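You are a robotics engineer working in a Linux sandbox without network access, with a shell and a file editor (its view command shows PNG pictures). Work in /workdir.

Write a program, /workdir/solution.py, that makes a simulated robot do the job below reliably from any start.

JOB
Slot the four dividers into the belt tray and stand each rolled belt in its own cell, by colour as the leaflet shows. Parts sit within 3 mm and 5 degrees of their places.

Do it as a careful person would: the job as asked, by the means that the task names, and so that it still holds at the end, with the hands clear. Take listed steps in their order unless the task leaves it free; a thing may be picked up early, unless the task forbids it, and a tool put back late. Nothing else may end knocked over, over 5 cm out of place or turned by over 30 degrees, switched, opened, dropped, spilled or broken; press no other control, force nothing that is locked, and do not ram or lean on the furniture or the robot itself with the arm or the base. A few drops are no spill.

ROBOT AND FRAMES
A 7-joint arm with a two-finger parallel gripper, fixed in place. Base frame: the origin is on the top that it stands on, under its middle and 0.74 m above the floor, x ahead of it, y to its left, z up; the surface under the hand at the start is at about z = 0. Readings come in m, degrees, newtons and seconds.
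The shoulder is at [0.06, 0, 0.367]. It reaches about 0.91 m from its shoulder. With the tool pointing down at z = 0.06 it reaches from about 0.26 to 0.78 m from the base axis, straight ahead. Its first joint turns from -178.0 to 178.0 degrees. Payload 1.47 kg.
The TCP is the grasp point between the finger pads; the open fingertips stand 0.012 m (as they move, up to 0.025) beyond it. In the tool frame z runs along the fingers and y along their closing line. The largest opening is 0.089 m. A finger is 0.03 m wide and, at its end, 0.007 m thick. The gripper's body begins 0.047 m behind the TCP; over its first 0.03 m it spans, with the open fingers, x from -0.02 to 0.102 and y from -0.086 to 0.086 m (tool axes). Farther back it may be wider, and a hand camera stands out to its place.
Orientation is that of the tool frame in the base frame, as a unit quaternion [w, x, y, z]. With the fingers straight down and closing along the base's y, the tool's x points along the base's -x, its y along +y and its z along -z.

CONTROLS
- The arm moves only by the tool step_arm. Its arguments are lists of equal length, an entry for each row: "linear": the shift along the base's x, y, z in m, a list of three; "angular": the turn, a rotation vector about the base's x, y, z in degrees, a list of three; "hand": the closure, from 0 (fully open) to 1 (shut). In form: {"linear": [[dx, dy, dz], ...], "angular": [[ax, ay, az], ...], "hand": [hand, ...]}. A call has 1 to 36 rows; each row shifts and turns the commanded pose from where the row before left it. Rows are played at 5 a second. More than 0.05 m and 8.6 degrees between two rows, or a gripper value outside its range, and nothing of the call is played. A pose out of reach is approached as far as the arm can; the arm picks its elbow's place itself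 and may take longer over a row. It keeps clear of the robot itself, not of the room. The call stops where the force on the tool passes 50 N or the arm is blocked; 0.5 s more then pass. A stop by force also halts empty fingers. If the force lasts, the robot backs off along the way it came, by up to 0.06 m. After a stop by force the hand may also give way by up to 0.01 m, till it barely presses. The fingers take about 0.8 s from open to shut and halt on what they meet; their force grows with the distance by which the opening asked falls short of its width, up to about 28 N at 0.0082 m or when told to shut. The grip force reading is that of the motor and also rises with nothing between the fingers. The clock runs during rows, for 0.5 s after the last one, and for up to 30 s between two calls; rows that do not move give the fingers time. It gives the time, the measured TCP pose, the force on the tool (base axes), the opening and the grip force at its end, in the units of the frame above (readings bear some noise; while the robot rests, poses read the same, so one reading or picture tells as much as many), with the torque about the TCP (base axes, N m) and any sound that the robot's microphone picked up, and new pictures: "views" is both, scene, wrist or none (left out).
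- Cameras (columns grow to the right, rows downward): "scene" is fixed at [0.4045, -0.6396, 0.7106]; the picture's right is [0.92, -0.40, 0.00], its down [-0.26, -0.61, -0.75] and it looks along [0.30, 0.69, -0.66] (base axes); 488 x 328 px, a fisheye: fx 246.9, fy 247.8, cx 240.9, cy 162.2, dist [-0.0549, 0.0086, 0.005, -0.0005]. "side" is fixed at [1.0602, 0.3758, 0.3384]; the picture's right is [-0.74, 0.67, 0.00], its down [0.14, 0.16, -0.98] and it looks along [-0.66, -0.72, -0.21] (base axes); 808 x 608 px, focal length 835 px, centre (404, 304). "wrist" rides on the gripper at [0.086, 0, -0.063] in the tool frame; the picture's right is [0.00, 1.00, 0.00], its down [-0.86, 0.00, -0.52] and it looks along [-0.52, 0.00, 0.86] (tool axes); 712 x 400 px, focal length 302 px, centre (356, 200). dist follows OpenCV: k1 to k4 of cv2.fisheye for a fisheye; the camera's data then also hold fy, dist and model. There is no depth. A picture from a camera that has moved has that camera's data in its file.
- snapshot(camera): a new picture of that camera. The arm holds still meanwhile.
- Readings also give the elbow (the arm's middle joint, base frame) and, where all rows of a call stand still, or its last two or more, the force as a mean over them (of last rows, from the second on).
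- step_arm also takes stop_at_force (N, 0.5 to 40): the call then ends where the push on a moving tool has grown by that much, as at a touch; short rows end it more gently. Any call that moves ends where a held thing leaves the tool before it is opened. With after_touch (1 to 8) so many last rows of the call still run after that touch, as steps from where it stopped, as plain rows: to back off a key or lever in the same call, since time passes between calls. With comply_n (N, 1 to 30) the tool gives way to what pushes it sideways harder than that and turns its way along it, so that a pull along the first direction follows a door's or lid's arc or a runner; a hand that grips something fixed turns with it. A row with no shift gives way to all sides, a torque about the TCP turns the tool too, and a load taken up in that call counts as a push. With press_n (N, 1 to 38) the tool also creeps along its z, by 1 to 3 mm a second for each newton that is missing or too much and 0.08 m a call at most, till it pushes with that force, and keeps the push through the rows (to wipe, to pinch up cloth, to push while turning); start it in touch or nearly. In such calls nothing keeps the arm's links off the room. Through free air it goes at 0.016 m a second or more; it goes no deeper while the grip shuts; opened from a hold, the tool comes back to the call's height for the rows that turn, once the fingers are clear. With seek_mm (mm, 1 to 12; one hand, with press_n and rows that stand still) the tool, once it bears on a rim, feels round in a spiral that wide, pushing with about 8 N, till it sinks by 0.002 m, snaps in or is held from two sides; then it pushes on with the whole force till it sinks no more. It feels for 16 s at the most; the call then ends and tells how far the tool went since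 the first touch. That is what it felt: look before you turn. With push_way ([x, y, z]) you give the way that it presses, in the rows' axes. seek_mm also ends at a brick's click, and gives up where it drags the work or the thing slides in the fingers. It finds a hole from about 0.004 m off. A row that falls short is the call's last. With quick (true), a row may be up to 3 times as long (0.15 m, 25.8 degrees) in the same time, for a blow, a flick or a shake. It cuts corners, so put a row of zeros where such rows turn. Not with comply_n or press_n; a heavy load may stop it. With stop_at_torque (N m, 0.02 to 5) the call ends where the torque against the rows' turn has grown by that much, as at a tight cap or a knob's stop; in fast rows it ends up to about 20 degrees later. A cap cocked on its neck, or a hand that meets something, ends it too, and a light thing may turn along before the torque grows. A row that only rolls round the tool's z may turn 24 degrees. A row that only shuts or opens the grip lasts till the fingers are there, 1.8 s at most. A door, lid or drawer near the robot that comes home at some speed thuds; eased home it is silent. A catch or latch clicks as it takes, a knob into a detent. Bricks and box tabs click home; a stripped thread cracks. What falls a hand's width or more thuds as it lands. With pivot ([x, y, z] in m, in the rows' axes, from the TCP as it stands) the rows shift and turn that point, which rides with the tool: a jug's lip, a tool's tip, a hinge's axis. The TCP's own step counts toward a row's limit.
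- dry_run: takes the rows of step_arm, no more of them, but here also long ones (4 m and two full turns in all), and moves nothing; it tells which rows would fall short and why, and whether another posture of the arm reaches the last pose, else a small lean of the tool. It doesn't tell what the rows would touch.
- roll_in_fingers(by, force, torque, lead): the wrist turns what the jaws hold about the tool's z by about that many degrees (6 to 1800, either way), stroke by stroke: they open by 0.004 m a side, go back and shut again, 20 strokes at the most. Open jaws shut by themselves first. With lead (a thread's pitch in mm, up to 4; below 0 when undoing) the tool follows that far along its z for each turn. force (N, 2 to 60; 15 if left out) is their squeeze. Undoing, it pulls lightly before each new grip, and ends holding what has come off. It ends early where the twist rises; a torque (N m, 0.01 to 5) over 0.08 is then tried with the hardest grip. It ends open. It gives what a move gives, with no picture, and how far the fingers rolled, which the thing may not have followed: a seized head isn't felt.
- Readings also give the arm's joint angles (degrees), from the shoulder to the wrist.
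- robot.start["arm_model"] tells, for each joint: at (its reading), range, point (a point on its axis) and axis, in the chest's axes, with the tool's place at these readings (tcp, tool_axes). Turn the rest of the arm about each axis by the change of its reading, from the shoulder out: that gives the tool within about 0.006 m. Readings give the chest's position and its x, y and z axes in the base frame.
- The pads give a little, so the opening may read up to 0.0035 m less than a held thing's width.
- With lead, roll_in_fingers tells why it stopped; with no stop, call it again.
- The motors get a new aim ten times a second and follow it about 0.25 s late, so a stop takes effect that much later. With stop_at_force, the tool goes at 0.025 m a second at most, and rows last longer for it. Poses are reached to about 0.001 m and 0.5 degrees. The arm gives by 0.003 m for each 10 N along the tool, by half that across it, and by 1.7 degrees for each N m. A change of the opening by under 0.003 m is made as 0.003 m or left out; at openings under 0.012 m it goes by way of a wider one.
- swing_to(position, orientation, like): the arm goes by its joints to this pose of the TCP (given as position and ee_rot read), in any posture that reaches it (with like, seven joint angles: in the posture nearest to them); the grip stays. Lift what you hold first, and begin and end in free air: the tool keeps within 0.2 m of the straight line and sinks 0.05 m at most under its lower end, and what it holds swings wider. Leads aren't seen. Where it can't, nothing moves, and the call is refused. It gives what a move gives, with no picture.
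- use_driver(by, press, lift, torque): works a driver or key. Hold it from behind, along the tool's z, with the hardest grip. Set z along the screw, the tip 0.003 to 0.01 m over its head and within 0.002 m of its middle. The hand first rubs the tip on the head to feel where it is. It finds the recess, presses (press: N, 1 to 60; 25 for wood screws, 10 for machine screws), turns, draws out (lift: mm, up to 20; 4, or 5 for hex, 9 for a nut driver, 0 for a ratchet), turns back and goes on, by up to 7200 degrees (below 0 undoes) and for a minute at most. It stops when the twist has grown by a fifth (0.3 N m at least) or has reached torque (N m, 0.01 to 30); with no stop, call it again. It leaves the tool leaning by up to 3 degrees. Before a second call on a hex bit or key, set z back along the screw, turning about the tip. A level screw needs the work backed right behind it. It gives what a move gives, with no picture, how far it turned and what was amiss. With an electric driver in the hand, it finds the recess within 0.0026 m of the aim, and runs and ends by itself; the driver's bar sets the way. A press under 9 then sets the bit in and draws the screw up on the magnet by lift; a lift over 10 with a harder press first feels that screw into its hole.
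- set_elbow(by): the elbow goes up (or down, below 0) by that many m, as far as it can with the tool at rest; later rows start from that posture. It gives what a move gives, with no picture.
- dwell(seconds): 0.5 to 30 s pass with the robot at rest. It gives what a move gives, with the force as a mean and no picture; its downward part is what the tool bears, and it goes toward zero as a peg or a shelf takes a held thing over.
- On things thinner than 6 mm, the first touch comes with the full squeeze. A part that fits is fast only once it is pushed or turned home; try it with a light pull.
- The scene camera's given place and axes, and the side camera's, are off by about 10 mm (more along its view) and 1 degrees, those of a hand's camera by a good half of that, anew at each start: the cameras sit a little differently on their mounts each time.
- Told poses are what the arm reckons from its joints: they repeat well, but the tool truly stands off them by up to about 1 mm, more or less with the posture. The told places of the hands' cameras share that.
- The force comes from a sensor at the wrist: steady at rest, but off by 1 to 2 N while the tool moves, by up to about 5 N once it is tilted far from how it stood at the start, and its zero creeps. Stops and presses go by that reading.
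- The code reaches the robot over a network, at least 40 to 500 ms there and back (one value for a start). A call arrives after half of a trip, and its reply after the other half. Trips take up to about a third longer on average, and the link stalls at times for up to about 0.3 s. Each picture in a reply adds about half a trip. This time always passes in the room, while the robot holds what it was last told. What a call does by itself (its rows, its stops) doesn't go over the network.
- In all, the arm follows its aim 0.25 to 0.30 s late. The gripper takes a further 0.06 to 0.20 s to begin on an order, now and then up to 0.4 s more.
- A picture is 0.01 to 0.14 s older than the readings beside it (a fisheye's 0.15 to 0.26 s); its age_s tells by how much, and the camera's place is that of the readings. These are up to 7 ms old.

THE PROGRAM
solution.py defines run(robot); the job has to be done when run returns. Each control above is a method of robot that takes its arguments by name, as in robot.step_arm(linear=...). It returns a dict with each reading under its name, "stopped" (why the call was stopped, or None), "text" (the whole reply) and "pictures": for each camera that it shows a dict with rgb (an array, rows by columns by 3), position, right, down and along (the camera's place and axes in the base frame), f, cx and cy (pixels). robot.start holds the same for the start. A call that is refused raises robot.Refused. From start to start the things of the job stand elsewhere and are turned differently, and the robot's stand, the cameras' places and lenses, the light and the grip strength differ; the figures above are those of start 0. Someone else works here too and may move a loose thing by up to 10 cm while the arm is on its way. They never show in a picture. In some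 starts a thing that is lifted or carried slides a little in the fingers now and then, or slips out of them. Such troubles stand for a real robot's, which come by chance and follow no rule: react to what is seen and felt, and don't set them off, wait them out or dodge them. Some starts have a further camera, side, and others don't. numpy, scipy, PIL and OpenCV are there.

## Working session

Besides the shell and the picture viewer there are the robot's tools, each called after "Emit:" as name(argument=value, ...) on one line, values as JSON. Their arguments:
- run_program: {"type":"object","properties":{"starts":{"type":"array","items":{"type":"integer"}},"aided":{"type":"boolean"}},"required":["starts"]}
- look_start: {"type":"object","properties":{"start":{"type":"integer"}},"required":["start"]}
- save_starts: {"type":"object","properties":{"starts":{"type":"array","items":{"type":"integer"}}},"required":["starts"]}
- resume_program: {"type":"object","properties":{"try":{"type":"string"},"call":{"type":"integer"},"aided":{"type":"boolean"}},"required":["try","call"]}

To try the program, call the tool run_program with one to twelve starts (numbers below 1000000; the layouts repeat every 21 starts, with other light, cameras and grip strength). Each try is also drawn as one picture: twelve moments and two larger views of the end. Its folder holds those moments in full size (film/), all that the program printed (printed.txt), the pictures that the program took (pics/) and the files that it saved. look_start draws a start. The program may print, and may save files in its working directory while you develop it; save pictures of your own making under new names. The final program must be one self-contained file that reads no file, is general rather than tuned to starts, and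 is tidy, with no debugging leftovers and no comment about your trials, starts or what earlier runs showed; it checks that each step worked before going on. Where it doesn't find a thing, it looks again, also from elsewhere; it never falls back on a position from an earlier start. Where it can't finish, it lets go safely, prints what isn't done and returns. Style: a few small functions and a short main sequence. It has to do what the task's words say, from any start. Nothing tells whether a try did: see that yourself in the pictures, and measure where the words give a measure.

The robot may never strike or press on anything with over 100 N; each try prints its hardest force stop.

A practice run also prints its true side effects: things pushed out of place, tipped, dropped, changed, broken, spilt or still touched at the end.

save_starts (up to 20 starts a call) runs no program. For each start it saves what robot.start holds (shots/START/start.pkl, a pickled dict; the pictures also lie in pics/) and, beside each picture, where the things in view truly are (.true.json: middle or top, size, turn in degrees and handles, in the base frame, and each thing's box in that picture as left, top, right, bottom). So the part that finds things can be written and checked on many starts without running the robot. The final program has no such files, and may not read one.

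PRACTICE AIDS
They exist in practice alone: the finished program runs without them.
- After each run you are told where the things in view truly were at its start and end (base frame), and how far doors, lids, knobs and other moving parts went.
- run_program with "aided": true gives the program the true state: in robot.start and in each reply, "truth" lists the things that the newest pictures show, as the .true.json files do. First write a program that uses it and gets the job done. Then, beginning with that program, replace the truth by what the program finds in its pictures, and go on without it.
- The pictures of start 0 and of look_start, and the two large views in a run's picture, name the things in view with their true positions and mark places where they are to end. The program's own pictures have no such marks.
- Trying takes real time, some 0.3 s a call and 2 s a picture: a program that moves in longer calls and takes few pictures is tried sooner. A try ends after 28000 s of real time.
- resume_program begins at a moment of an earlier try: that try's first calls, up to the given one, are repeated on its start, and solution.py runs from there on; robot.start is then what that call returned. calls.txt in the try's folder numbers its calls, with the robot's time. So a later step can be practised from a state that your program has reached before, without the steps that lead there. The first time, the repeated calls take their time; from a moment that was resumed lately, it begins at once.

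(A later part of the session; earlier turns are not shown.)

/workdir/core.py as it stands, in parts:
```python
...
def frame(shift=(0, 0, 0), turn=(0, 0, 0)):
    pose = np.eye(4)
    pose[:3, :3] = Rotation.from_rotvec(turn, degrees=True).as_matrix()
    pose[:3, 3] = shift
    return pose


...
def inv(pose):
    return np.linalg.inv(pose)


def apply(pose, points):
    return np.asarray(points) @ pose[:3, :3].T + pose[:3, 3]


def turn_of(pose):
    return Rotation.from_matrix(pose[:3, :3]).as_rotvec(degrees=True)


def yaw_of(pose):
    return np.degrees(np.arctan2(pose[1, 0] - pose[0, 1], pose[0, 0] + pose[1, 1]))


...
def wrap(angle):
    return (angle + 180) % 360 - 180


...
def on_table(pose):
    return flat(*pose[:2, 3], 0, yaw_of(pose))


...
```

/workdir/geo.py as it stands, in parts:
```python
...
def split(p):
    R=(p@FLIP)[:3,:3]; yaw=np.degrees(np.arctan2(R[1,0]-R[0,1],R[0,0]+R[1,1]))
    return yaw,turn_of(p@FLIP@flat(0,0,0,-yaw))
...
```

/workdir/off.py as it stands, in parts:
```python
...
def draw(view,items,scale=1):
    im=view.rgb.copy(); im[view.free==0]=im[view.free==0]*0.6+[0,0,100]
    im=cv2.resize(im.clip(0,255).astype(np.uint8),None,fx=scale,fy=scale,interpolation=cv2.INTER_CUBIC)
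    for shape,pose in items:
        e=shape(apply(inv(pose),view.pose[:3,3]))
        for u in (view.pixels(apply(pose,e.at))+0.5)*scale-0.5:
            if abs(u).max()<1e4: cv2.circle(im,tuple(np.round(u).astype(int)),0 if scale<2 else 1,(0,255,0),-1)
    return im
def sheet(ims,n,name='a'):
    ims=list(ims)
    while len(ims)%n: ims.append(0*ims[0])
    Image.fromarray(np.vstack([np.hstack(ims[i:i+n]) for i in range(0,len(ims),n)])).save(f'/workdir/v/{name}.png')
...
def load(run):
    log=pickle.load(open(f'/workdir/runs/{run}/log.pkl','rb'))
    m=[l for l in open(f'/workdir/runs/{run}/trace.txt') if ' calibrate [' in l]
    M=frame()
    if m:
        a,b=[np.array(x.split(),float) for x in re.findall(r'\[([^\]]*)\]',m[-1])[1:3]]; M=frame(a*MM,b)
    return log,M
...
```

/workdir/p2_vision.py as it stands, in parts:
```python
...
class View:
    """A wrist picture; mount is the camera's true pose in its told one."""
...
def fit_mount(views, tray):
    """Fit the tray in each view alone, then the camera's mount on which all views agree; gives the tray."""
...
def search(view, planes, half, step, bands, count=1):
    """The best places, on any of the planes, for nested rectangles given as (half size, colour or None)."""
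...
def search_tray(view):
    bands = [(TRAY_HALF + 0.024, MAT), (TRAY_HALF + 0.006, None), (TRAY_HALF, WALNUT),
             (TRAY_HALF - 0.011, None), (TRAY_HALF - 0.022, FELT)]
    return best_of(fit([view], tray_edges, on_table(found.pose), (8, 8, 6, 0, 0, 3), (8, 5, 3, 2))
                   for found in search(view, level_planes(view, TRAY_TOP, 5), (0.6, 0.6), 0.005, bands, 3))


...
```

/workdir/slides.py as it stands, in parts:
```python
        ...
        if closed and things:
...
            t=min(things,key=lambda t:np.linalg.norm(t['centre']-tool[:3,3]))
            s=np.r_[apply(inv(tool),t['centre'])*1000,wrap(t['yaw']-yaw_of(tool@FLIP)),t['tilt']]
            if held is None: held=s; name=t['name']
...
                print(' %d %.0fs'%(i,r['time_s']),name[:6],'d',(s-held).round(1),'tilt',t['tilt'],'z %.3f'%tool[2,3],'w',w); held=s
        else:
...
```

Emit:
run_program(starts=[4,5,6,7,8,9,10,11,12,13], aided=true)

```text
start 4: the program ran to its end; ended at 585 s after 375 calls; force stops 0; side effects: none; picture: runs/012_start4/film.png
truly, at the start (base frame, m): long divider middle [0.395, 0.42, 0.025], turned -90.0 degrees; short divider middle [0.345, 0.61, 0.025], turned 0.0 degrees; short divider middle [0.345, 0.66, 0.025], turned 0.0 degrees; short divider middle [0.345, 0.71, 0.025], turned 0.0 degrees; purple belt roll middle [0.306, 0.216, 0.029], turned 132.0 degrees; brown belt roll middle [0.2, 0.729, 0.029], turned -179.0 degrees; red belt roll middle [0.39, 0.237, 0.029], turned 97.0 degrees; yellow belt roll middle [0.198, 0.181, 0.029], turned -173.0 degrees; blue belt roll middle [0.136, 0.616, 0.026], turned 28.0 degrees; green belt roll middle [0.288, 0.129, 0.029], turned -130.0 degrees; white belt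 roll middle [0.378, 0.135, 0.029], turned -168.0 degrees; belt tray middle [0.255, 0.42, 0.028], turned -90.0 degrees; belt board middle [0.29, 0.42, 0.01], turned -90.0 degrees; leaflet middle [0.543, 0.416, 0.133], turned -92.0 degrees
truly, at the end (base frame, m): long divider middle [0.256, 0.42, 0.031], turned -90.0 degrees; short divider middle [0.255, 0.489, 0.031], turned 0.0 degrees; short divider middle [0.256, 0.352, 0.031], turned 0.0 degrees; short divider middle [0.255, 0.42, 0.031], turned 0.0 degrees; purple belt roll middle [0.287, 0.524, 0.035], turned -151.0 degrees; brown belt roll middle [0.287, 0.454, 0.035], turned -153.0 degrees; red belt roll middle [0.286, 0.385, 0.035], turned -151.0 degrees; yellow belt roll middle [0.287, 0.317, 0.035], turned -150.0 degrees; blue belt roll middle [0.218, 0.523, 0.035], turned -149.0 degrees; green belt roll middle [0.219, 0.455, 0.035], turned -151.0 degrees; white belt roll middle [0.218, 0.386, 0.035], turned -150.0 degrees; belt tray middle [0.255, 0.42, 0.028], turned -90.0 degrees; belt board middle [0.29, 0.42, 0.01], turned -90.0 degrees; leaflet middle [0.543, 0.416, 0.133], turned -92.0 degrees
Going on, as the green belt isn't in its place yet.

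start 5: the program ran to its end; ended at 715 s after 445 calls; force stops 0; side effects: none; picture: runs/012_start5/film.png
truly, at the start (base frame, m): long divider middle [0.395, 0.42, 0.025], turned -90.0 degrees; short divider middle [0.345, 0.61, 0.025], turned 0.0 degrees; short divider middle [0.345, 0.66, 0.025], turned 0.0 degrees; short divider middle [0.345, 0.71, 0.025], turned 0.0 degrees; purple belt roll middle [0.282, 0.2, 0.029], turned 32.0 degrees; brown belt roll middle [0.195, 0.713, 0.029], turned -22.0 degrees; red belt roll middle [0.396, 0.211, 0.029], turned 93.0 degrees; yellow belt roll middle [0.198, 0.181, 0.029], turned -173.0 degrees; blue belt roll middle [0.154, 0.628, 0.029], turned 98.0 degrees; green belt roll middle [0.275, 0.114, 0.029], turned 52.0 degrees; white belt roll middle [0.368, 0.11, 0.029], turned -104.0 degrees; leaflet middle [0.539, 0.414, 0.133], turned -89.0 degrees; belt board middle [0.29, 0.42, 0.01], turned -90.0 degrees; belt tray middle [0.255, 0.42, 0.028], turned -90.0 degrees
truly, at the end (base frame, m): long divider middle [0.255, 0.42, 0.031], turned -90.0 degrees; short divider middle [0.255, 0.489, 0.031], turned 0.0 degrees; short divider middle [0.255, 0.351, 0.031], turned 0.0 degrees; short divider middle [0.255, 0.42, 0.031], turned 0.0 degrees; purple belt roll middle [0.288, 0.523, 0.035], turned -150.0 degrees; brown belt roll middle [0.288, 0.454, 0.035], turned -150.0 degrees; red belt roll middle [0.288, 0.385, 0.035], turned -151.0 degrees; yellow belt roll middle [0.288, 0.316, 0.035], turned -151.0 degrees; blue belt roll middle [0.218, 0.523, 0.035], turned -150.0 degrees; green belt roll middle [0.219, 0.454, 0.035], turned -150.0 degrees; white belt roll middle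 [0.219, 0.385, 0.035], turned -150.0 degrees; belt tray middle [0.255, 0.42, 0.028], turned -90.0 degrees; belt board middle [0.29, 0.42, 0.01], turned -90.0 degrees; leaflet middle [0.539, 0.414, 0.133], turned -89.0 degrees
Going on, as the fingers missed the purple belt.
Going on, as the hand can't get there.
Going on, as the hand can't get there.
Going on, as the hand can't get there.
Going on, as the hand can't get there.
Going on, as the hand can't get there.
Going on, as the hand can't get there.
Going on, as the hand can't get there.
Stopped, as the hand can't get there. Not done: .

start 6: the program ran to its end; ended at 569 s after 375 calls; force stops 0; side effects: none; picture: runs/012_start6/film.png
truly, at the start (base frame, m): long divider middle [0.395, 0.37, 0.025], turned -90.0 degrees; short divider middle [0.345, 0.56, 0.025], turned 0.0 degrees; short divider middle [0.345, 0.61, 0.025], turned 0.0 degrees; short divider middle [0.345, 0.66, 0.025], turned 0.0 degrees; purple belt roll middle [0.288, 0.165, 0.029], turned -150.0 degrees; brown belt roll middle [0.208, 0.654, 0.029], turned -125.0 degrees; red belt roll middle [0.379, 0.151, 0.029], turned 11.0 degrees; yellow belt roll middle [0.198, 0.131, 0.029], turned -173.0 degrees; blue belt roll middle [0.203, 0.569, 0.029], turned -138.0 degrees; green belt roll middle [0.288, 0.079, 0.029], turned -130.0 degrees; white belt roll middle [0.378, 0.059, 0.029], turned 89.0 degrees; belt tray middle [0.255, 0.37, 0.028], turned -90.0 degrees; belt board middle [0.29, 0.37, 0.01], turned -90.0 degrees
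truly, at the end (base frame, m): long divider middle [0.256, 0.37, 0.031], turned -90.0 degrees; short divider middle [0.256, 0.301, 0.031], turned 0.0 degrees; short divider middle [0.256, 0.371, 0.031], turned 0.0 degrees; short divider middle [0.255, 0.44, 0.031], turned 0.0 degrees; purple belt roll middle [0.289, 0.474, 0.035], turned -149.0 degrees; brown belt roll middle [0.288, 0.405, 0.035], turned -149.0 degrees; red belt roll middle [0.288, 0.336, 0.035], turned -150.0 degrees; yellow belt roll middle [0.288, 0.267, 0.035], turned -152.0 degrees; blue belt roll middle [0.22, 0.473, 0.035], turned -149.0 degrees; green belt roll middle [0.22, 0.405, 0.035], turned -150.0 degrees; white belt roll middle [0.219, 0.335, 0.035], turned -151.0 degrees; belt tray middle [0.255, 0.37, 0.028], turned -90.0 degrees; belt board middle [0.29, 0.37, 0.01], turned -90.0 degrees; leaflet middle [0.535, 0.37, 0.133], turned -90.0 degrees
Going on, as the hand can't get there.
Going on, as the hand can't get there.
Going on, as the hand can't get there.
Going on, as the hand can't get there.
Going on, as the hand can't get there.
Going on, as the hand can't get there.
Going on, as the hand can't get there.
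Stopped, as the hand can't get there. Not done: .

start 7: the program ran to its end; ended at 359 s after 235 calls; force stops 0; side effects: none; picture: runs/012_start7/film.png
truly, at the start (base frame, m): long divider middle [0.395, 0.32, 0.025], turned -90.0 degrees; short divider middle [0.345, 0.51, 0.025], turned 0.0 degrees; short divider middle [0.345, 0.56, 0.025], turned 0.0 degrees; short divider middle [0.345, 0.61, 0.025], turned 0.0 degrees; purple belt roll middle [0.288, 0.115, 0.029], turned -150.0 degrees; brown belt roll middle [0.184, 0.623, 0.029], turned 148.0 degrees; red belt roll middle [0.378, 0.12, 0.029], turned -156.0 degrees; yellow belt roll middle [0.198, 0.081, 0.029], turned -173.0 degrees; blue belt roll middle [0.169, 0.516, 0.029], turned 31.0 degrees; green belt roll middle [0.277, 0.03, 0.029], turned -76.0 degrees; white belt roll middle [0.378, 0.035, 0.029], turned -168.0 degrees; belt tray middle [0.255, 0.32, 0.028], turned -90.0 degrees; belt board middle [0.29, 0.32, 0.01], turned -90.0 degrees; leaflet middle [0.535, 0.32, 0.133], turned -90.0 degrees
truly, at the end (base frame, m): long divider middle [0.256, 0.32, 0.031], turned -90.0 degrees; short divider middle [0.256, 0.251, 0.031], turned 0.0 degrees; short divider middle [0.256, 0.32, 0.031], turned 0.0 degrees; short divider middle [0.256, 0.389, 0.031], turned 0.0 degrees; purple belt roll middle [0.288, 0.424, 0.035], turned -149.0 degrees; brown belt roll middle [0.288, 0.354, 0.035], turned -150.0 degrees; red belt roll middle [0.288, 0.286, 0.035], turned -149.0 degrees; yellow belt roll middle [0.198, 0.081, 0.029], turned -173.0 degrees; blue belt roll middle [0.169, 0.516, 0.029], turned 31.0 degrees; green belt roll middle [0.277, 0.03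, 0.029], turned -76.0 degrees; white belt roll middle [0.378, 0.035, 0.029], turned -168.0 degrees; belt tray middle [0.255, 0.32, 0.028], turned -90.0 degrees; belt board middle [0.29, 0.32, 0.01], turned -90.0 degrees; leaflet middle [0.535, 0.32, 0.133], turned -90.0 degrees
Going on, as the red belt has moved.
Going on, as the hand can't get there.
Going on, as the hand can't get there.
Going on, as the hand can't get there.
Going on, as the hand can't get there.
Going on, as the hand can't get there.
Going on, as the hand can't get there.
Going on, as the hand can't get there.
Stopped, as the hand can't get there. Not done: yellow belt, white belt, green belt, blue belt.

start 8: the program ran to its end; ended at 604 s after 351 calls; force stops 0; side effects: none; picture: runs/012_start8/film.png
truly, at the start (base frame, m): long divider middle [0.395, 0.42, 0.025], turned -90.0 degrees; short divider middle [0.345, 0.61, 0.025], turned 0.0 degrees; short divider middle [0.345, 0.66, 0.025], turned 0.0 degrees; short divider middle [0.345, 0.71, 0.025], turned 0.0 degrees; purple belt roll middle [0.288, 0.215, 0.029], turned -150.0 degrees; brown belt roll middle [0.147, 0.68, 0.029], turned -93.0 degrees; red belt roll middle [0.389, 0.208, 0.029], turned -122.0 degrees; yellow belt roll middle [0.198, 0.181, 0.029], turned -173.0 degrees; blue belt roll middle [0.135, 0.607, 0.026], turned 19.0 degrees; green belt roll middle [0.225, 0.101, 0.029], turned -72.0 degrees; white belt roll middle [0.306, 0.135, 0.029], turned -20.0 degrees; belt tray middle [0.255, 0.42, 0.028], turned -90.0 degrees
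truly, at the end (base frame, m): long divider middle [0.255, 0.42, 0.031], turned -90.0 degrees; short divider middle [0.255, 0.42, 0.031], turned 0.0 degrees; short divider middle [0.254, 0.489, 0.031], turned 0.0 degrees; short divider middle [0.254, 0.351, 0.031], turned 0.0 degrees; purple belt roll middle [0.289, 0.523, 0.035], turned -149.0 degrees; brown belt roll middle [0.288, 0.454, 0.035], turned -150.0 degrees; red belt roll middle [0.288, 0.386, 0.035], turned -153.0 degrees; yellow belt roll middle [0.287, 0.317, 0.035], turned -149.0 degrees; blue belt roll middle [0.219, 0.523, 0.035], turned -149.0 degrees; green belt roll middle [0.219, 0.455, 0.035], turned -149.0 degrees; white belt roll middle [0.219, 0.385, 0.035], turned -150.0 degrees; belt tray middle [0.255, 0.42, 0.028], turned -90.0 degrees; belt board middle [0.29, 0.42, 0.01], turned -90.0 degrees; leaflet middle [0.535, 0.42, 0.133], turned -90.0 degrees
Going on, as the fingers missed the green belt.

start 9: the program ran to its end; ended at 1059 s after 756 calls; force stops 0; side effects: belt cross0 is still touched; picture: runs/012_start9/film.png
truly, at the start (base frame, m): long divider middle [0.576, 0.018, 0.025], turned -135.0 degrees; short divider middle [0.675, 0.188, 0.025], turned -45.0 degrees; short divider middle [0.711, 0.223, 0.025], turned -45.0 degrees; short divider middle [0.746, 0.258, 0.025], turned -45.0 degrees; purple belt roll middle [0.357, -0.03, 0.029], turned 29.0 degrees; brown belt roll middle [0.638, 0.371, 0.029], turned 6.0 degrees; red belt roll middle [0.423, -0.112, 0.029], turned 159.0 degrees; yellow belt roll middle [0.268, -0.012, 0.029], turned 142.0 degrees; blue belt roll middle [0.581, 0.295, 0.029], turned 177.0 degrees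; green belt roll middle [0.234, -0.09, 0.029], turned -64.0 degrees; white belt roll middle [0.363, -0.171, 0.029], turned 148.0 degrees; belt tray middle [0.477, 0.117, 0.028], turned -135.0 degrees; belt board middle [0.502, 0.092, 0.01], turned -135.0 degrees
truly, at the end (base frame, m): long divider middle [0.502, 0.1, 0.031], turned -144.0 degrees; short divider middle [0.556, 0.141, 0.067], turned 125.0 degrees; short divider middle [0.712, 0.223, 0.025], turned -45.0 degrees; short divider middle [0.747, 0.258, 0.025], turned -45.0 degrees; purple belt roll middle [0.358, -0.029, 0.029], turned 29.0 degrees; brown belt roll middle [0.639, 0.371, 0.029], turned 6.0 degrees; red belt roll middle [0.424, -0.111, 0.029], turned 159.0 degrees; yellow belt roll middle [0.269, -0.012, 0.029], turned 142.0 degrees; blue belt roll middle [0.582, 0.295, 0.029], turned 177.0 degrees; green belt roll middle [0.235, -0.09, 0.029], turned -64.0 degrees; white belt roll middle [0.364, -0.171, 0.029], turned 147.0 degrees; belt tray middle [0.501, 0.1, 0.028], turned -144.0 degrees; belt board middle [0.503, 0.092, 0.01], turned -135.0 degrees; leaflet middle [0.675, -0.081, 0.133], turned -135.0 degrees
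Going on, as the left short divider doesn't go in.
Going on, as the left short divider doesn't go in.
Going on, as the left short divider doesn't go in.
Traceback (most recent call last):
  File "/workdir/core.py", line 615, in play
    reply = self.robot.step_arm(**rows, views="none", **options)
  File "/workdir/rec.py", line 10, in call
    if len(s.log)>s.most or time.time()-s.t0>1200: raise Budget()
                                                   ^^^^^^^^^^^^^^
rec.Budget

start 10: the program ran to its end; ended at 628 s after 374 calls; force stops 0; side effects: none; picture: runs/012_start10/film.png
truly, at the start (base frame, m): long divider middle [0.395, 0.42, 0.025], turned -90.0 degrees; short divider middle [0.345, 0.61, 0.025], turned 0.0 degrees; short divider middle [0.345, 0.66, 0.025], turned 0.0 degrees; short divider middle [0.345, 0.71, 0.025], turned 0.0 degrees; purple belt roll middle [0.288, 0.215, 0.029], turned -150.0 degrees; brown belt roll middle [0.208, 0.704, 0.029], turned -125.0 degrees; red belt roll middle [0.378, 0.22, 0.029], turned -156.0 degrees; yellow belt roll middle [0.198, 0.181, 0.029], turned -173.0 degrees; blue belt roll middle [0.18, 0.623, 0.029], turned 156.0 degrees; green belt roll middle [0.302, 0.122, 0.029], turned -158.0 degrees; white belt roll middle [0.389, 0.115, 0.029], turned -113.0 degrees; leaflet middle [0.543, 0.376, 0.133], turned -89.0 degrees; belt board middle [0.29, 0.42, 0.01], turned -90.0 degrees; belt tray middle [0.255, 0.42, 0.028], turned -90.0 degrees
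truly, at the end (base frame, m): long divider middle [0.255, 0.42, 0.031], turned -90.0 degrees; short divider middle [0.255, 0.42, 0.031], turned 0.0 degrees; short divider middle [0.255, 0.489, 0.031], turned 0.0 degrees; short divider middle [0.254, 0.351, 0.031], turned 0.0 degrees; purple belt roll middle [0.288, 0.523, 0.035], turned -150.0 degrees; brown belt roll middle [0.288, 0.454, 0.035], turned -149.0 degrees; red belt roll middle [0.287, 0.385, 0.035], turned -149.0 degrees; yellow belt roll middle [0.287, 0.316, 0.035], turned -150.0 degrees; blue belt roll middle [0.219, 0.523, 0.035], turned -149.0 degrees; green belt roll middle [0.218, 0.454, 0.035], turned -150.0 degrees; white belt roll middle [0.218, 0.385, 0.035], turned -149.0 degrees; belt tray middle [0.255, 0.42, 0.028], turned -90.0 degrees; belt board middle [0.29, 0.42, 0.01], turned -90.0 degrees; leaflet middle [0.543, 0.376, 0.133], turned -89.0 degrees
Going on, as the hand can't get there.
Going on, as the hand can't get there.
Going on, as the hand can't get there.
Going on, as the hand can't get there.
Going on, as the hand can't get there.
Going on, as the hand can't get there.
Going on, as the hand can't get there.
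Stopped, as the hand can't get there. Not done: .

start 11: the program ran to its end; ended at 282 s after 169 calls; force stops 0; side effects: none; picture: runs/012_start11/film.png
truly, at the start (base frame, m): long divider middle [0.42, -0.395, 0.025], turned 180.0 degrees; short divider middle [0.61, -0.345, 0.025], turned -90.0 degrees; short divider middle [0.66, -0.345, 0.025], turned -90.0 degrees; short divider middle [0.71, -0.345, 0.025], turned -90.0 degrees; purple belt roll middle [0.215, -0.288, 0.029], turned 120.0 degrees; brown belt roll middle [0.733, -0.208, 0.029], turned -66.0 degrees; red belt roll middle [0.22, -0.378, 0.029], turned 114.0 degrees; yellow belt roll middle [0.181, -0.198, 0.029], turned 97.0 degrees; blue belt roll middle [0.619, -0.203, 0.029], turned 132.0 degrees; green belt roll middle [0.129, -0.288, 0.029], turned 140.0 degrees; white belt roll middle [0.114, -0.403, 0.029], turned 123.0 degrees; belt tray middle [0.42, -0.255, 0.028], turned 180.0 degrees; belt board middle [0.42, -0.29, 0.01], turned 180.0 degrees; leaflet middle [0.42, -0.535, 0.133], turned 180.0 degrees
truly, at the end (base frame, m): long divider middle [0.419, -0.256, 0.031], turned 180.0 degrees; short divider middle [0.61, -0.345, 0.025], turned -90.0 degrees; short divider middle [0.488, -0.256, 0.031], turned -90.0 degrees; short divider middle [0.616, -0.315, 0.033], turned -90.0 degrees; purple belt roll middle [0.215, -0.288, 0.029], turned 120.0 degrees; brown belt roll middle [0.733, -0.208, 0.029], turned -66.0 degrees; red belt roll middle [0.22, -0.378, 0.029], turned 114.0 degrees; yellow belt roll middle [0.181, -0.198, 0.029], turned 97.0 degrees; blue belt roll middle [0.619, -0.203, 0.029], turned 132.0 degrees; green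 belt roll middle [0.129, -0.288, 0.029], turned 140.0 degrees; white belt roll middle [0.114, -0.403, 0.029], turned 123.0 degrees; belt tray middle [0.419, -0.256, 0.028], turned 180.0 degrees; belt board middle [0.42, -0.29, 0.01], turned 180.0 degrees; leaflet middle [0.42, -0.535, 0.133], turned 180.0 degrees
Going on, as the views of the tray don't agree.
Going on, as the hand was stopped on its way.
Going on, as the middle short divider slipped out.
Going on, as the hand can't get there.
Going on, as the hand can't get there.
Going on, as the hand can't get there.
Going on, as the hand can't get there.
Going on, as the hand can't get there.
Stopped, as the hand can't get there. Not done: middle short divider, right short divider, purple belt, brown belt, red belt, yellow belt, white belt, green belt, blue belt.

start 12: the program ran to its end; ended at 712 s after 474 calls; force stops 0; side effects: none; picture: runs/012_start12/film.png
truly, at the start (base frame, m): long divider middle [0.42, -0.395, 0.025], turned 180.0 degrees; short divider middle [0.61, -0.345, 0.025], turned -90.0 degrees; short divider middle [0.66, -0.345, 0.025], turned -90.0 degrees; short divider middle [0.71, -0.345, 0.025], turned -90.0 degrees; purple belt roll middle [0.215, -0.288, 0.029], turned 120.0 degrees; brown belt roll middle [0.707, -0.131, 0.025], turned -21.0 degrees; red belt roll middle [0.213, -0.37, 0.029], turned 171.0 degrees; yellow belt roll middle [0.181, -0.198, 0.029], turned 97.0 degrees; blue belt roll middle [0.652, -0.22, 0.029], turned 18.0 degrees; green belt roll middle [0.114, -0.274, 0.029], turned -112.0 degrees; white belt roll middle [0.135, -0.378, 0.029], turned 102.0 degrees; belt tray middle [0.42, -0.255, 0.028], turned 180.0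 degrees; belt board middle [0.42, -0.29, 0.01], turned 180.0 degrees
truly, at the end (base frame, m): long divider middle [0.42, -0.253, 0.031], turned 179.0 degrees; short divider middle [0.351, -0.252, 0.031], turned 90.0 degrees; short divider middle [0.42, -0.253, 0.031], turned -90.0 degrees; short divider middle [0.489, -0.254, 0.031], turned -90.0 degrees; purple belt roll middle [0.523, -0.286, 0.035], turned 121.0 degrees; brown belt roll middle [0.453, -0.285, 0.035], turned 121.0 degrees; red belt roll middle [0.385, -0.284, 0.035], turned 119.0 degrees; yellow belt roll middle [0.316, -0.285, 0.035], turned 119.0 degrees; blue belt roll middle [0.523, -0.217, 0.035], turned 120.0 degrees; green belt roll middle [0.455, -0.217, 0.035], turned 120.0 degrees; white belt roll middle [0.385, -0.216, 0.035], turned 120.0 degrees; belt tray middle [0.42, -0.253, 0.028], turned 180.0 degrees; belt board middle [0.42, -0.29, 0.01], turned 180.0 degrees; leaflet middle [0.42, -0.535, 0.133], turned 180.0 degrees
Going on, as the yellow belt slipped out.
Going on, as the hand can't get there.
Going on, as the hand can't get there.
Going on, as the hand can't get there.
Going on, as the hand can't get there.
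Going on, as the hand can't get there.
Going on, as the hand can't get there.
Going on, as the hand can't get there.
Stopped, as the hand can't get there. Not done: .

start 13: the program ran to its end; ended at 968 s after 675 calls; force stops 0; side effects: belt cross1 is still touched; picture: runs/012_start13/film.png
truly, at the start (base frame, m): long divider middle [0.395, 0.42, 0.025], turned -90.0 degrees; short divider middle [0.345, 0.61, 0.025], turned 0.0 degrees; short divider middle [0.345, 0.66, 0.025], turned 0.0 degrees; short divider middle [0.345, 0.71, 0.025], turned 0.0 degrees; purple belt roll middle [0.273, 0.23, 0.029], turned -8.0 degrees; brown belt roll middle [0.163, 0.726, 0.029], turned -113.0 degrees; red belt roll middle [0.379, 0.231, 0.029], turned 41.0 degrees; yellow belt roll middle [0.198, 0.181, 0.029], turned -173.0 degrees; blue belt roll middle [0.174, 0.616, 0.029], turned 61.0 degrees; green belt roll middle [0.228, 0.105, 0.029], turned -70.0 degrees; white belt roll middle [0.324, 0.103, 0.029], turned 27.0 degrees; belt tray middle [0.255, 0.42, 0.028], turned -90.0 degrees; belt board middle [0.29, 0.42, 0.01], turned -90.0 degrees
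truly, at the end (base frame, m): long divider middle [0.241, 0.411, 0.031], turned -92.0 degrees; short divider middle [0.345, 0.61, 0.025], turned 0.0 degrees; short divider middle [0.241, 0.41, 0.077], turned -2.0 degrees; short divider middle [0.242, 0.48, 0.031], turned -2.0 degrees; purple belt roll middle [0.273, 0.23, 0.029], turned -8.0 degrees; brown belt roll middle [0.162, 0.726, 0.029], turned -113.0 degrees; red belt roll middle [0.379, 0.232, 0.029], turned 41.0 degrees; yellow belt roll middle [0.198, 0.181, 0.029], turned -173.0 degrees; blue belt roll middle [0.174, 0.617, 0.029], turned 61.0 degrees; green belt roll middle [0.227, 0.105, 0.029], turned -70.0 degrees; white belt roll middle [0.324, 0.104, 0.029], turned 27.0 degrees; belt tray middle [0.24, 0.411, 0.028], turned -92.0 degrees; belt board middle [0.29, 0.42, 0.01], turned -90.0 degrees; leaflet middle [0.535, 0.42, 0.133], turned -90.0 degrees
Going on, as the middle short divider doesn't go in.
Going on, as the middle short divider doesn't go in.
Going on, as the middle short divider doesn't go in.
Traceback (most recent call last):
  File "/workdir/core.py", line 615, in play
    reply = self.robot.step_arm(**rows, views="none", **options)
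  File "/workdir/rec.py", line 10, in call
    if len(s.log)>s.most or time.time()-s.t0>1200: raise Budget()
                                                   ^^^^^^^^^^^^^^
rec.Budget
```

```bash
cd /workdir
python3 - <<'E'
s=open('/workdir/slides.py').read()
s=s.replace('''            t=min(things,key=lambda t:np.linalg.norm(t['centre']-tool[:3,3]))
            s=np.r_[apply(inv(tool),t['centre'])*1000,wrap(t['yaw']-yaw_of(tool@FLIP)),t['tilt']]
''','''            if held is not None: things=[t for t in things if t['name']==name] or things
            t=min(things,key=lambda t:np.linalg.norm(t['centre']-tool[:3,3]))
            s=np.r_[apply(inv(tool),t['centre'])*1000,wrap(t['yaw']-yaw_of(tool@FLIP)),t['tilt']]
''').replace("elif abs(s-held)[:3].max()>1.7 or abs(wrap(s-held)[3:]).max()>1.6:","elif abs(s-held)[:3].max()>1.9 or abs(wrap(s-held)[3])>1.9:")
s=s.replace("name,'->',t['name'][:6],'d',s-held,","name[:6],'d',(s-held).round(1),'tilt',t['tilt'],")
open('/workdir/slides.py','w').write(s)
E
python3 slides.py $(cd runs; ls -d 012_*) | cut -c1-130 | head -70
```

```text
== 012_start10
== 012_start11
 57 113s long d d [-0.9  0.8  3.1  0.1  0. ] tilt 1 z 0.106 w 0.0059
 136 236s short divider LOST stopped in row 7: the held thing left the tool; the commanded pose is now the measured one  [0.0, 0.0
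== 012_start12
 285 447s red be d [-0.1 -1.2  2.3  2.1  2. ] tilt 2 z 0.180 w 0.0464
 306 478s yellow belt roll LOST stopped in row 5: the held thing left the tool; the commanded pose is now the measured one , 1.0, 
== 012_start13
 145 227s short  d [ 0.  -0.2 -1.9  0.1  0. ] tilt 1 z 0.084 w 0.0059
== 012_start4
 138 233s short  d [0.4 0.1 4.3 0.  4. ] tilt 5 z 0.106 w 0.006
 160 264s short  d [-0.  -0.1 -2.5  0.1 -5. ] tilt 0 z 0.057 w 0.006
 187 304s purple d [-0.1  0.3  3.9  1.6  2. ] tilt 2 z 0.116 w 0.0465
 212 340s brown  d [-0.4  0.4  2.6 -6.8  1. ] tilt 1 z 0.117 w 0.046
 216 345s brown  d [ 0.1  0.3  1.9 -2.3 -1. ] tilt 0 z 0.072 w 0.046
 305 480s green  d [ 0.4 -0.1  1.3  3.9  1. ] tilt 1 z 0.116 w 0.046
 308 484s green  d [-1.  -0.1  6.   1.8  2. ] tilt 3 z 0.078 w 0.046
 359 561s blue b d [  1.8   0.6   0.3  -2.3 -21. ] tilt 2 z 0.116 w 0.0465
== 012_start5
 165 281s MOVED purple belt roll [ 61. -24.   0.] hand 32 mm away 0
== 012_start6
== 012_start7
 197 311s MOVED red belt roll [-16.   0.   0.] hand 81 mm away 0
 198 312s MOVED red belt roll [-64.  -1.   0.] hand 83 mm away 0
== 012_start8
== 012_start9
 79 138s short  d [  0.2  -0.4  -2.4 359.8   7. ] tilt 8 z 0.073 w 0.0061
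 242 358s MOVED long divider [ 0.  0. 34.] hand 104 mm away 5
 245 361s MOVED long divider [  1.  -1. -19.] hand 74 mm away 6
 250 367s MOVED long divider [ 0. -1. 19.] hand 93 mm away 6
 253 370s MOVED long divider [  0.   0. -33.] hand 74 mm away 0
 257 375s short  d [  -0.2   -0.1   -2.  -359.9    3. ] tilt 11 z 0.083 w 0.0061
```

```bash
cd /workdir && grep -H "OFF\|NONE" runs/012_*/trace.txt | cut -c10-130 | head -20; grep -H "TROUBLE" runs/012_start{4,5,7,8,11,12}/trace.txt | grep -v "can't get" | cut -c10-130
```

```text
start10/trace.txt:333   579s   inspect long divider [-1.24  0.    1.16] [ 0.33 -0.03 -0.06] OFF
start12/trace.txt:433   669s   inspect long divider [-1.48  0.07  1.33] [ 0.48 -0.13 -0.06] OFF
start5/trace.txt:354   598s   inspect red belt [-0.37  1.54 -0.55] [ 0.1   0.31 -0.61] OFF
start5/trace.txt:354   598s   inspect yellow belt [-0.84  1.37 -0.25] [ 0.32 -0.05  0.77] OFF
start5/trace.txt:404   670s   inspect long divider [-1.   -0.31  1.31] [0.68 0.03 0.03] OFF
start6/trace.txt:333   526s   inspect long divider [-0.95 -0.44  1.54] [ 0.48  0.12 -0.01] OFF
start4/trace.txt:312   489s   TROUBLE in put_home : the green belt isn't in its place yet
start5/trace.txt:168   286s   TROUBLE in pick_up : the fingers missed the purple belt
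start7/trace.txt:198   312s   TROUBLE in pick_up : the red belt has moved
start8/trace.txt:292   496s   TROUBLE in pick_up : the fingers missed the green belt
start11/trace.txt: 17    28s   TROUBLE in calibrate : the views of the tray don't agree
start11/trace.txt:136   236s   TROUBLE in travel : the hand was stopped on its way
start11/trace.txt:136   236s   TROUBLE in sight_in : the middle short divider slipped out
start12/trace.txt:306   478s   TROUBLE in sight_in : the yellow belt slipped out
```

```bash
cd /workdir && awk '$1>=56 && $1<=100' runs/012_start9/trace.txt | cut -c1-128 | head -32; echo; grep -A26 "PART middle" runs/012_start13/trace.txt | cut -c1-128 | head -30
```

```text
 56   105s   tray True [477.4 116.6 0.1 y-135.0 t0.0] q0.84
 56   105s   inspect long divider [-0.2  -0.34 -0.06] [ 0.11 -0.23 -0.06] ok
 56   105s == PART left short divider
 61   110s   measure left short divider [-190.3 89.5 38.9 y-89.6 t0.0] q0.70
 61   110s   plans 8 (0.0 [17.5 0.0 11.0 y-0.0 t15.0] l0 seat) (0.0 [-17.5 -0.0 11.0 y180.0 t15.0] l0 seat)
 68   118s   hover d [-0.66  0.34  0.  ] [ 0.   0.  -0.4] q0.78
 70   122s     play True 6 dz -0.3 [-0.2, -0.2, -0.2] [0.04, -0.01, -0.05] 
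 72   124s   picked w 0.0061 [0.3, -0.3, -0.4] [4.9, 55.8, 14.4, 72.0, 0.6, 60.7, -121.2]
 76   133s   in_hand d [ 8.31 -0.   -0.45] [-0.01  2.67  0.01] q0.70
 76   133s   tray True [477.5 116.5 0.1 y-135.0 t0.0] q0.80
 77   135s   settle [0.03 0.16 0.2 ]
 78   136s     play True 3 dz 1.1 [1.1, -1.2, 3.4] [0.11, 0.2, 0.03] 
 79   138s     play False 8 dz 19.0 [0.5, 0.2, 1.6] [0.02, 0.05, 0.04] stopped in row 8: the force on the tool changed by
 80   140s     play False 8 dz 18.8 [-0.6, -0.3, 1.6] [-0.01, 0.04, 0.02] stopped in row 4: the force on the tool changed by
 81   141s     play False 8 dz 19.3 [0.3, -0.3, 0.9] [0.0, 0.07, 0.04] stopped in row 4: the force on the tool changed by
 82   142s     play False 8 dz 19.0 [0.2, 0.0, 1.3] [0.01, 0.06, 0.03] stopped in row 4: the force on the tool changed by
 83   144s     play False 8 dz 19.0 [-0.5, 0.3, 1.3] [-0.04, 0.04, 0.01] stopped in row 4: the force on the tool changed by
 86   147s   in_hand d [-5.88 -0.1  -1.35] [-0.   -0.43 -0.03] q0.56
 86   147s   tray True [477.2 116.8 -0.1 y-135.0 t0.0] q0.82
 88   149s   settle [-0.1  -0.07 -0.28]
 89   151s     play True 3 dz -0.1 [0.3, 0.3, 0.1] [-0.04, 0.02, 0.02] 
 90   154s     play False 8 dz 12.7 [0.1, 0.2, 0.8] [-0.04, 0.01, 0.0] stopped in row 12: the force on the tool changed b
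 91   155s     play False 8 dz 12.6 [0.0, 0.1, 0.8] [-0.03, 0.01, 0.01] stopped in row 4: the force on the tool changed by
 92   157s     play False 8 dz 13.0 [-0.1, 0.2, 1.2] [0.01, 0.02, 0.03] stopped in row 4: the force on the tool changed by
 93   158s     play False 8 dz 12.7 [0.3, -0.2, 1.2] [0.0, 0.06, 0.03] stopped in row 4: the force on the tool changed by
 94   159s     play False 8 dz 12.6 [0.0, 0.3, 0.9] [-0.02, 0.02, 0.01] stopped in row 4: the force on the tool changed by
 97   162s   in_hand d [ 0.32 -0.03 -0.  ] [ 0.    0.   -0.01] q0.65
 97   162s   tray True [477.5 116.7 -0.1 y-135.1 t0.0] q0.75

 88   148s == PART middle short divider
 93   154s   measure middle short divider [-240.5 90.0 39.1 y90.1 t0.0] q0.90
 93   154s   plans 6 (0.0 [17.5 0.0 11.0 y-0.0 t15.0] l0 seat) (1.5 [-24.0 -0.0 8.0 y180.0 t0.0] l0 seat)
 97   158s   hover d [-0.19 -0.23  0.  ] [ 0.    0.   -0.07] q0.91
 99   162s     play True 6 dz 0.4 [-0.1, 0.0, 0.8] [0.01, 0.01, 0.0] 
101   165s   picked w 0.0059 [-0.2, -0.1, 0.5] [70.8, 66.8, -3.2, 52.6, -13.6, 56.3, 76.8]
105   171s   in_hand d [ 3.78 -0.12  5.32] [-0.    8.07 -0.03] q0.94
105   171s   tray True [254.0 419.6 -0.1 y-90.1 t0.0] q0.78
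107   174s   settle [-0.08  0.01  0.33]
108   176s     play True 3 dz 0.3 [2.4, 0.4, 1.8] [0.03, 0.06, -0.03] 
109   178s     play False 8 dz 24.1 [0.7, -0.1, 0.7] [0.0, 0.01, 0.01] stopped in row 5: the force on the tool changed by
110   179s     play False 8 dz 23.2 [0.3, 0.0, 0.4] [0.0, -0.01, 0.01] stopped in row 4: the force on the tool changed by
111   180s     play False 8 dz 23.3 [0.4, -0.1, 0.6] [-0.01, 0.02, 0.01] stopped in row 4: the force on the tool changed by
112   182s     play False 8 dz 21.8 [0.7, 0.5, 0.1] [0.01, 0.23, -0.01] stopped in row 4: the force on the tool changed by
113   183s     play False 8 dz 21.7 [0.6, -0.2, 1.2] [0.01, 0.21, 0.07] stopped in row 4: the force on the tool changed by
116   186s   in_hand d [-0.3  -0.08  0.01] [-0.   -0.   -0.03] q0.96
116   186s   tray True [251.8 418.3 -0.1 y-90.3 t0.0] q0.79
120   191s   settle [0.42 0.1  0.17]
121   193s     play True 3 dz 0.3 [-0.2, 0.0, 0.5] [0.0, 0.0, 0.0] 
122   195s     play False 8 dz 20.5 [0.4, 0.2, 0.8] [0.0, 0.1, -0.07] stopped in row 7: the force on the tool changed by
123   196s     play False 8 dz 20.3 [0.6, 0.0, 1.8] [-0.02, 0.08, 0.02] stopped in row 4: the force on the tool changed by
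124   198s     play False 8 dz 19.8 [-0.2, -0.6, -0.8] [-0.04, 0.17, 0.02] stopped in row 4: the force on the tool changed by
125   199s     play False 8 dz 18.3 [-0.4, -0.7, 0.2] [-0.02, 0.01, 0.05] stopped in row 5: the force on the tool changed by
126   202s     play False 8 dz 7.9 [-0.2, -0.4, 0.8] [-0.04, 0.0, 0.01] stopped in row 9: the force on the tool changed by
129   205s   in_hand d [-0.68  0.02 -0.01] [0.   0.01 0.01] q0.93
129   205s   tray True [251.1 418.2 -0.0 y-90.5 t0.0] q0.80
133   210s   settle [-0.66  0.18  0.33]
--
267   397s == PART middle short divider
269   399s   in_hand d [-0.34 -0.02 -0.01] [ 0.    0.   -0.01] q0.96
```

```bash
cd /workdir
grep -A9 "PART yellow" runs/012_start7/trace.txt | cut -c1-150 | head -5; grep -B8 "missed" runs/012_start8/trace.txt | cut -c1-170; head -8 runs/012_start11/trace.txt | cut -c1-130; python3 - <<'E'
import re,glob,collections
c=collections.Counter()
for f in glob.glob('/workdir/runs/01[12]_*/trace.txt'):
    if re.search('start(9|13)/',f): continue
    n=0; seq=[]
    for l in open(f):
        if 'play' in l and ' 8 dz' in l: seq.append(l.split('dz')[1].split()[0])
        elif 'play False 3' in l: seq.append('rim')
        elif 'measure' in l and seq:
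            if len(seq)>1: print(f[14:25],seq)
            else: c[seq[0]]+=1
            seq=[]
print(sorted(c.items()))
E
python3 - <<'E'
import os; os.chdir('/workdir')
from off import *
log,M=load('012_start11')
idx=[i for i,(n,k,r) in enumerate(log[:18]) if r.get('pictures') and i]; print(idx)
V=[View(log[i][2],frame()) for i in idx]
f=fit_mount(V[1:],on_table(search_tray(V[0]).pose)); mount=inv(V[1].told)@V[1].pose
print(f.pose[:3,3]*1000,yaw_of(f.pose),f.quality,mount[:3,3]*1000,turn_of(mount),M[:3,3]*1000,turn_of(M))
sheet([draw(v,[(tray_edges,f.pose)]) for v in V[1:]],2)
E
```

```text
226   350s == PART yellow belt
228   352s   TROUBLE in travel : the hand can't get there
228   352s == PART yellow belt
229   353s   TROUBLE in travel : the hand can't get there
229   353s == PART yellow belt
275   466s     play True 4 dz 0.5 [-0.1, -0.2, -1.1] [0.04, -0.01, -0.02] 
278   470s   tray True [254.9 420.6 -0.2 y-89.9 t0.0] q0.69
278   470s   measure white belt [34.7 -34.2 52.2 y-59.2 t0.0] q0.90
278   470s == PART green belt
283   476s   measure green belt [317.5 -30.6 46.2 y18.7 t0.0] q0.83
283   476s   plans 8 (0.7 [-3.6 1.8 15.2 y-26.0 t10.0] l0 seat) (1.1 [-3.6 1.8 15.2 y154.0 t10.0] l0 seat)
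288   491s   hover d [ 0.01  0.06 -0.09] [-0.09 -0.02 -0.04] q0.79
290   494s     play False 6 dz 28.6 [0.0, -0.4, -0.4] [0.06, 0.01, -0.03] stopped in row 7: the arm was blocked (arm near th
292   496s   TROUBLE in pick_up : the fingers missed the green belt
  2     5s   unwind [-22.3, -23.5, -0.7, 137.0, -0.5, 41.4, 0.3]
  3     6s find_tray [414.3 -254.8 0.0 y-179.5 t0.0]
 17    28s   TROUBLE in calibrate : the views of the tray don't agree
 19    36s   unwind [-36.4, -23.5, 0.6, 137.0, 0.4, 41.4, -0.4]
 20    38s find_tray [413.6 -253.2 0.0 y-179.7 t0.0]
 34    59s calibrate [419.6 -255.0 0.0 y180.0 t0.0] [ 0.83 -1.06 -9.6 ] [ 0.39 -0.3   0.39]
 38    68s leaflet [1.0 34.4 0.0 y0.0 t0.0] ['pur', 'bro', 'red', 'yel', 'whi', 'gre', 'blu']
 38    68s scan lon[  0 140] lef[-240   90] mid[-290   90] rig[-189   90] pur[206  35] bro[-312  -50] red[201 125] yel[241 -53] wh
012_start10 ['rim', '2.8']
011_start3/ ['6.2', '6.1', '6.4', '6.2', '6.2', 'rim', '5.4']
012_start4/ ['rim', 'rim', 'rim', '4.5']
011_start5/ ['rim', 'rim', '5.9']
012_start11 ['21.7', '20.6', '20.8', '20.5', '20.5', '3.6']
012_start12 ['21.8', '21.5', '21.9', '21.7', '21.6', 'rim', 'rim', 'rim', 'rim', 'rim', 'rim', 'rim', '9.8', '5.9', '6.2', '6.1', '6.0', '5.7']
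011_start2/ ['6.0', '5.5']
011_start2/ ['rim', 'rim', 'rim', 'rim', '2.0']
[('1.9', 1), ('2.2', 1), ('2.3', 1), ('2.4', 3), ('2.5', 2), ('2.6', 1), ('2.7', 1), ('2.8', 2), ('2.9', 5), ('3.0', 1), ('3.1', 3), ('3.2', 2), ('3.3', 1), ('3.5', 3), ('3.6', 1), ('3.7', 3), ('4.0', 1), ('4.1', 1), ('5.5', 1), ('5.6', 2)]
[3, 6, 9, 13, 17]
[ 417.35 -252.83    0.  ] 0.10581760161787644 0.68780516570412 [ 3.41  1.22 -8.7 ] [ 0.43 -0.37  0.27] [ 0.83 -1.06 -9.6 ] [ 0.39 -0.3   0.39]
```

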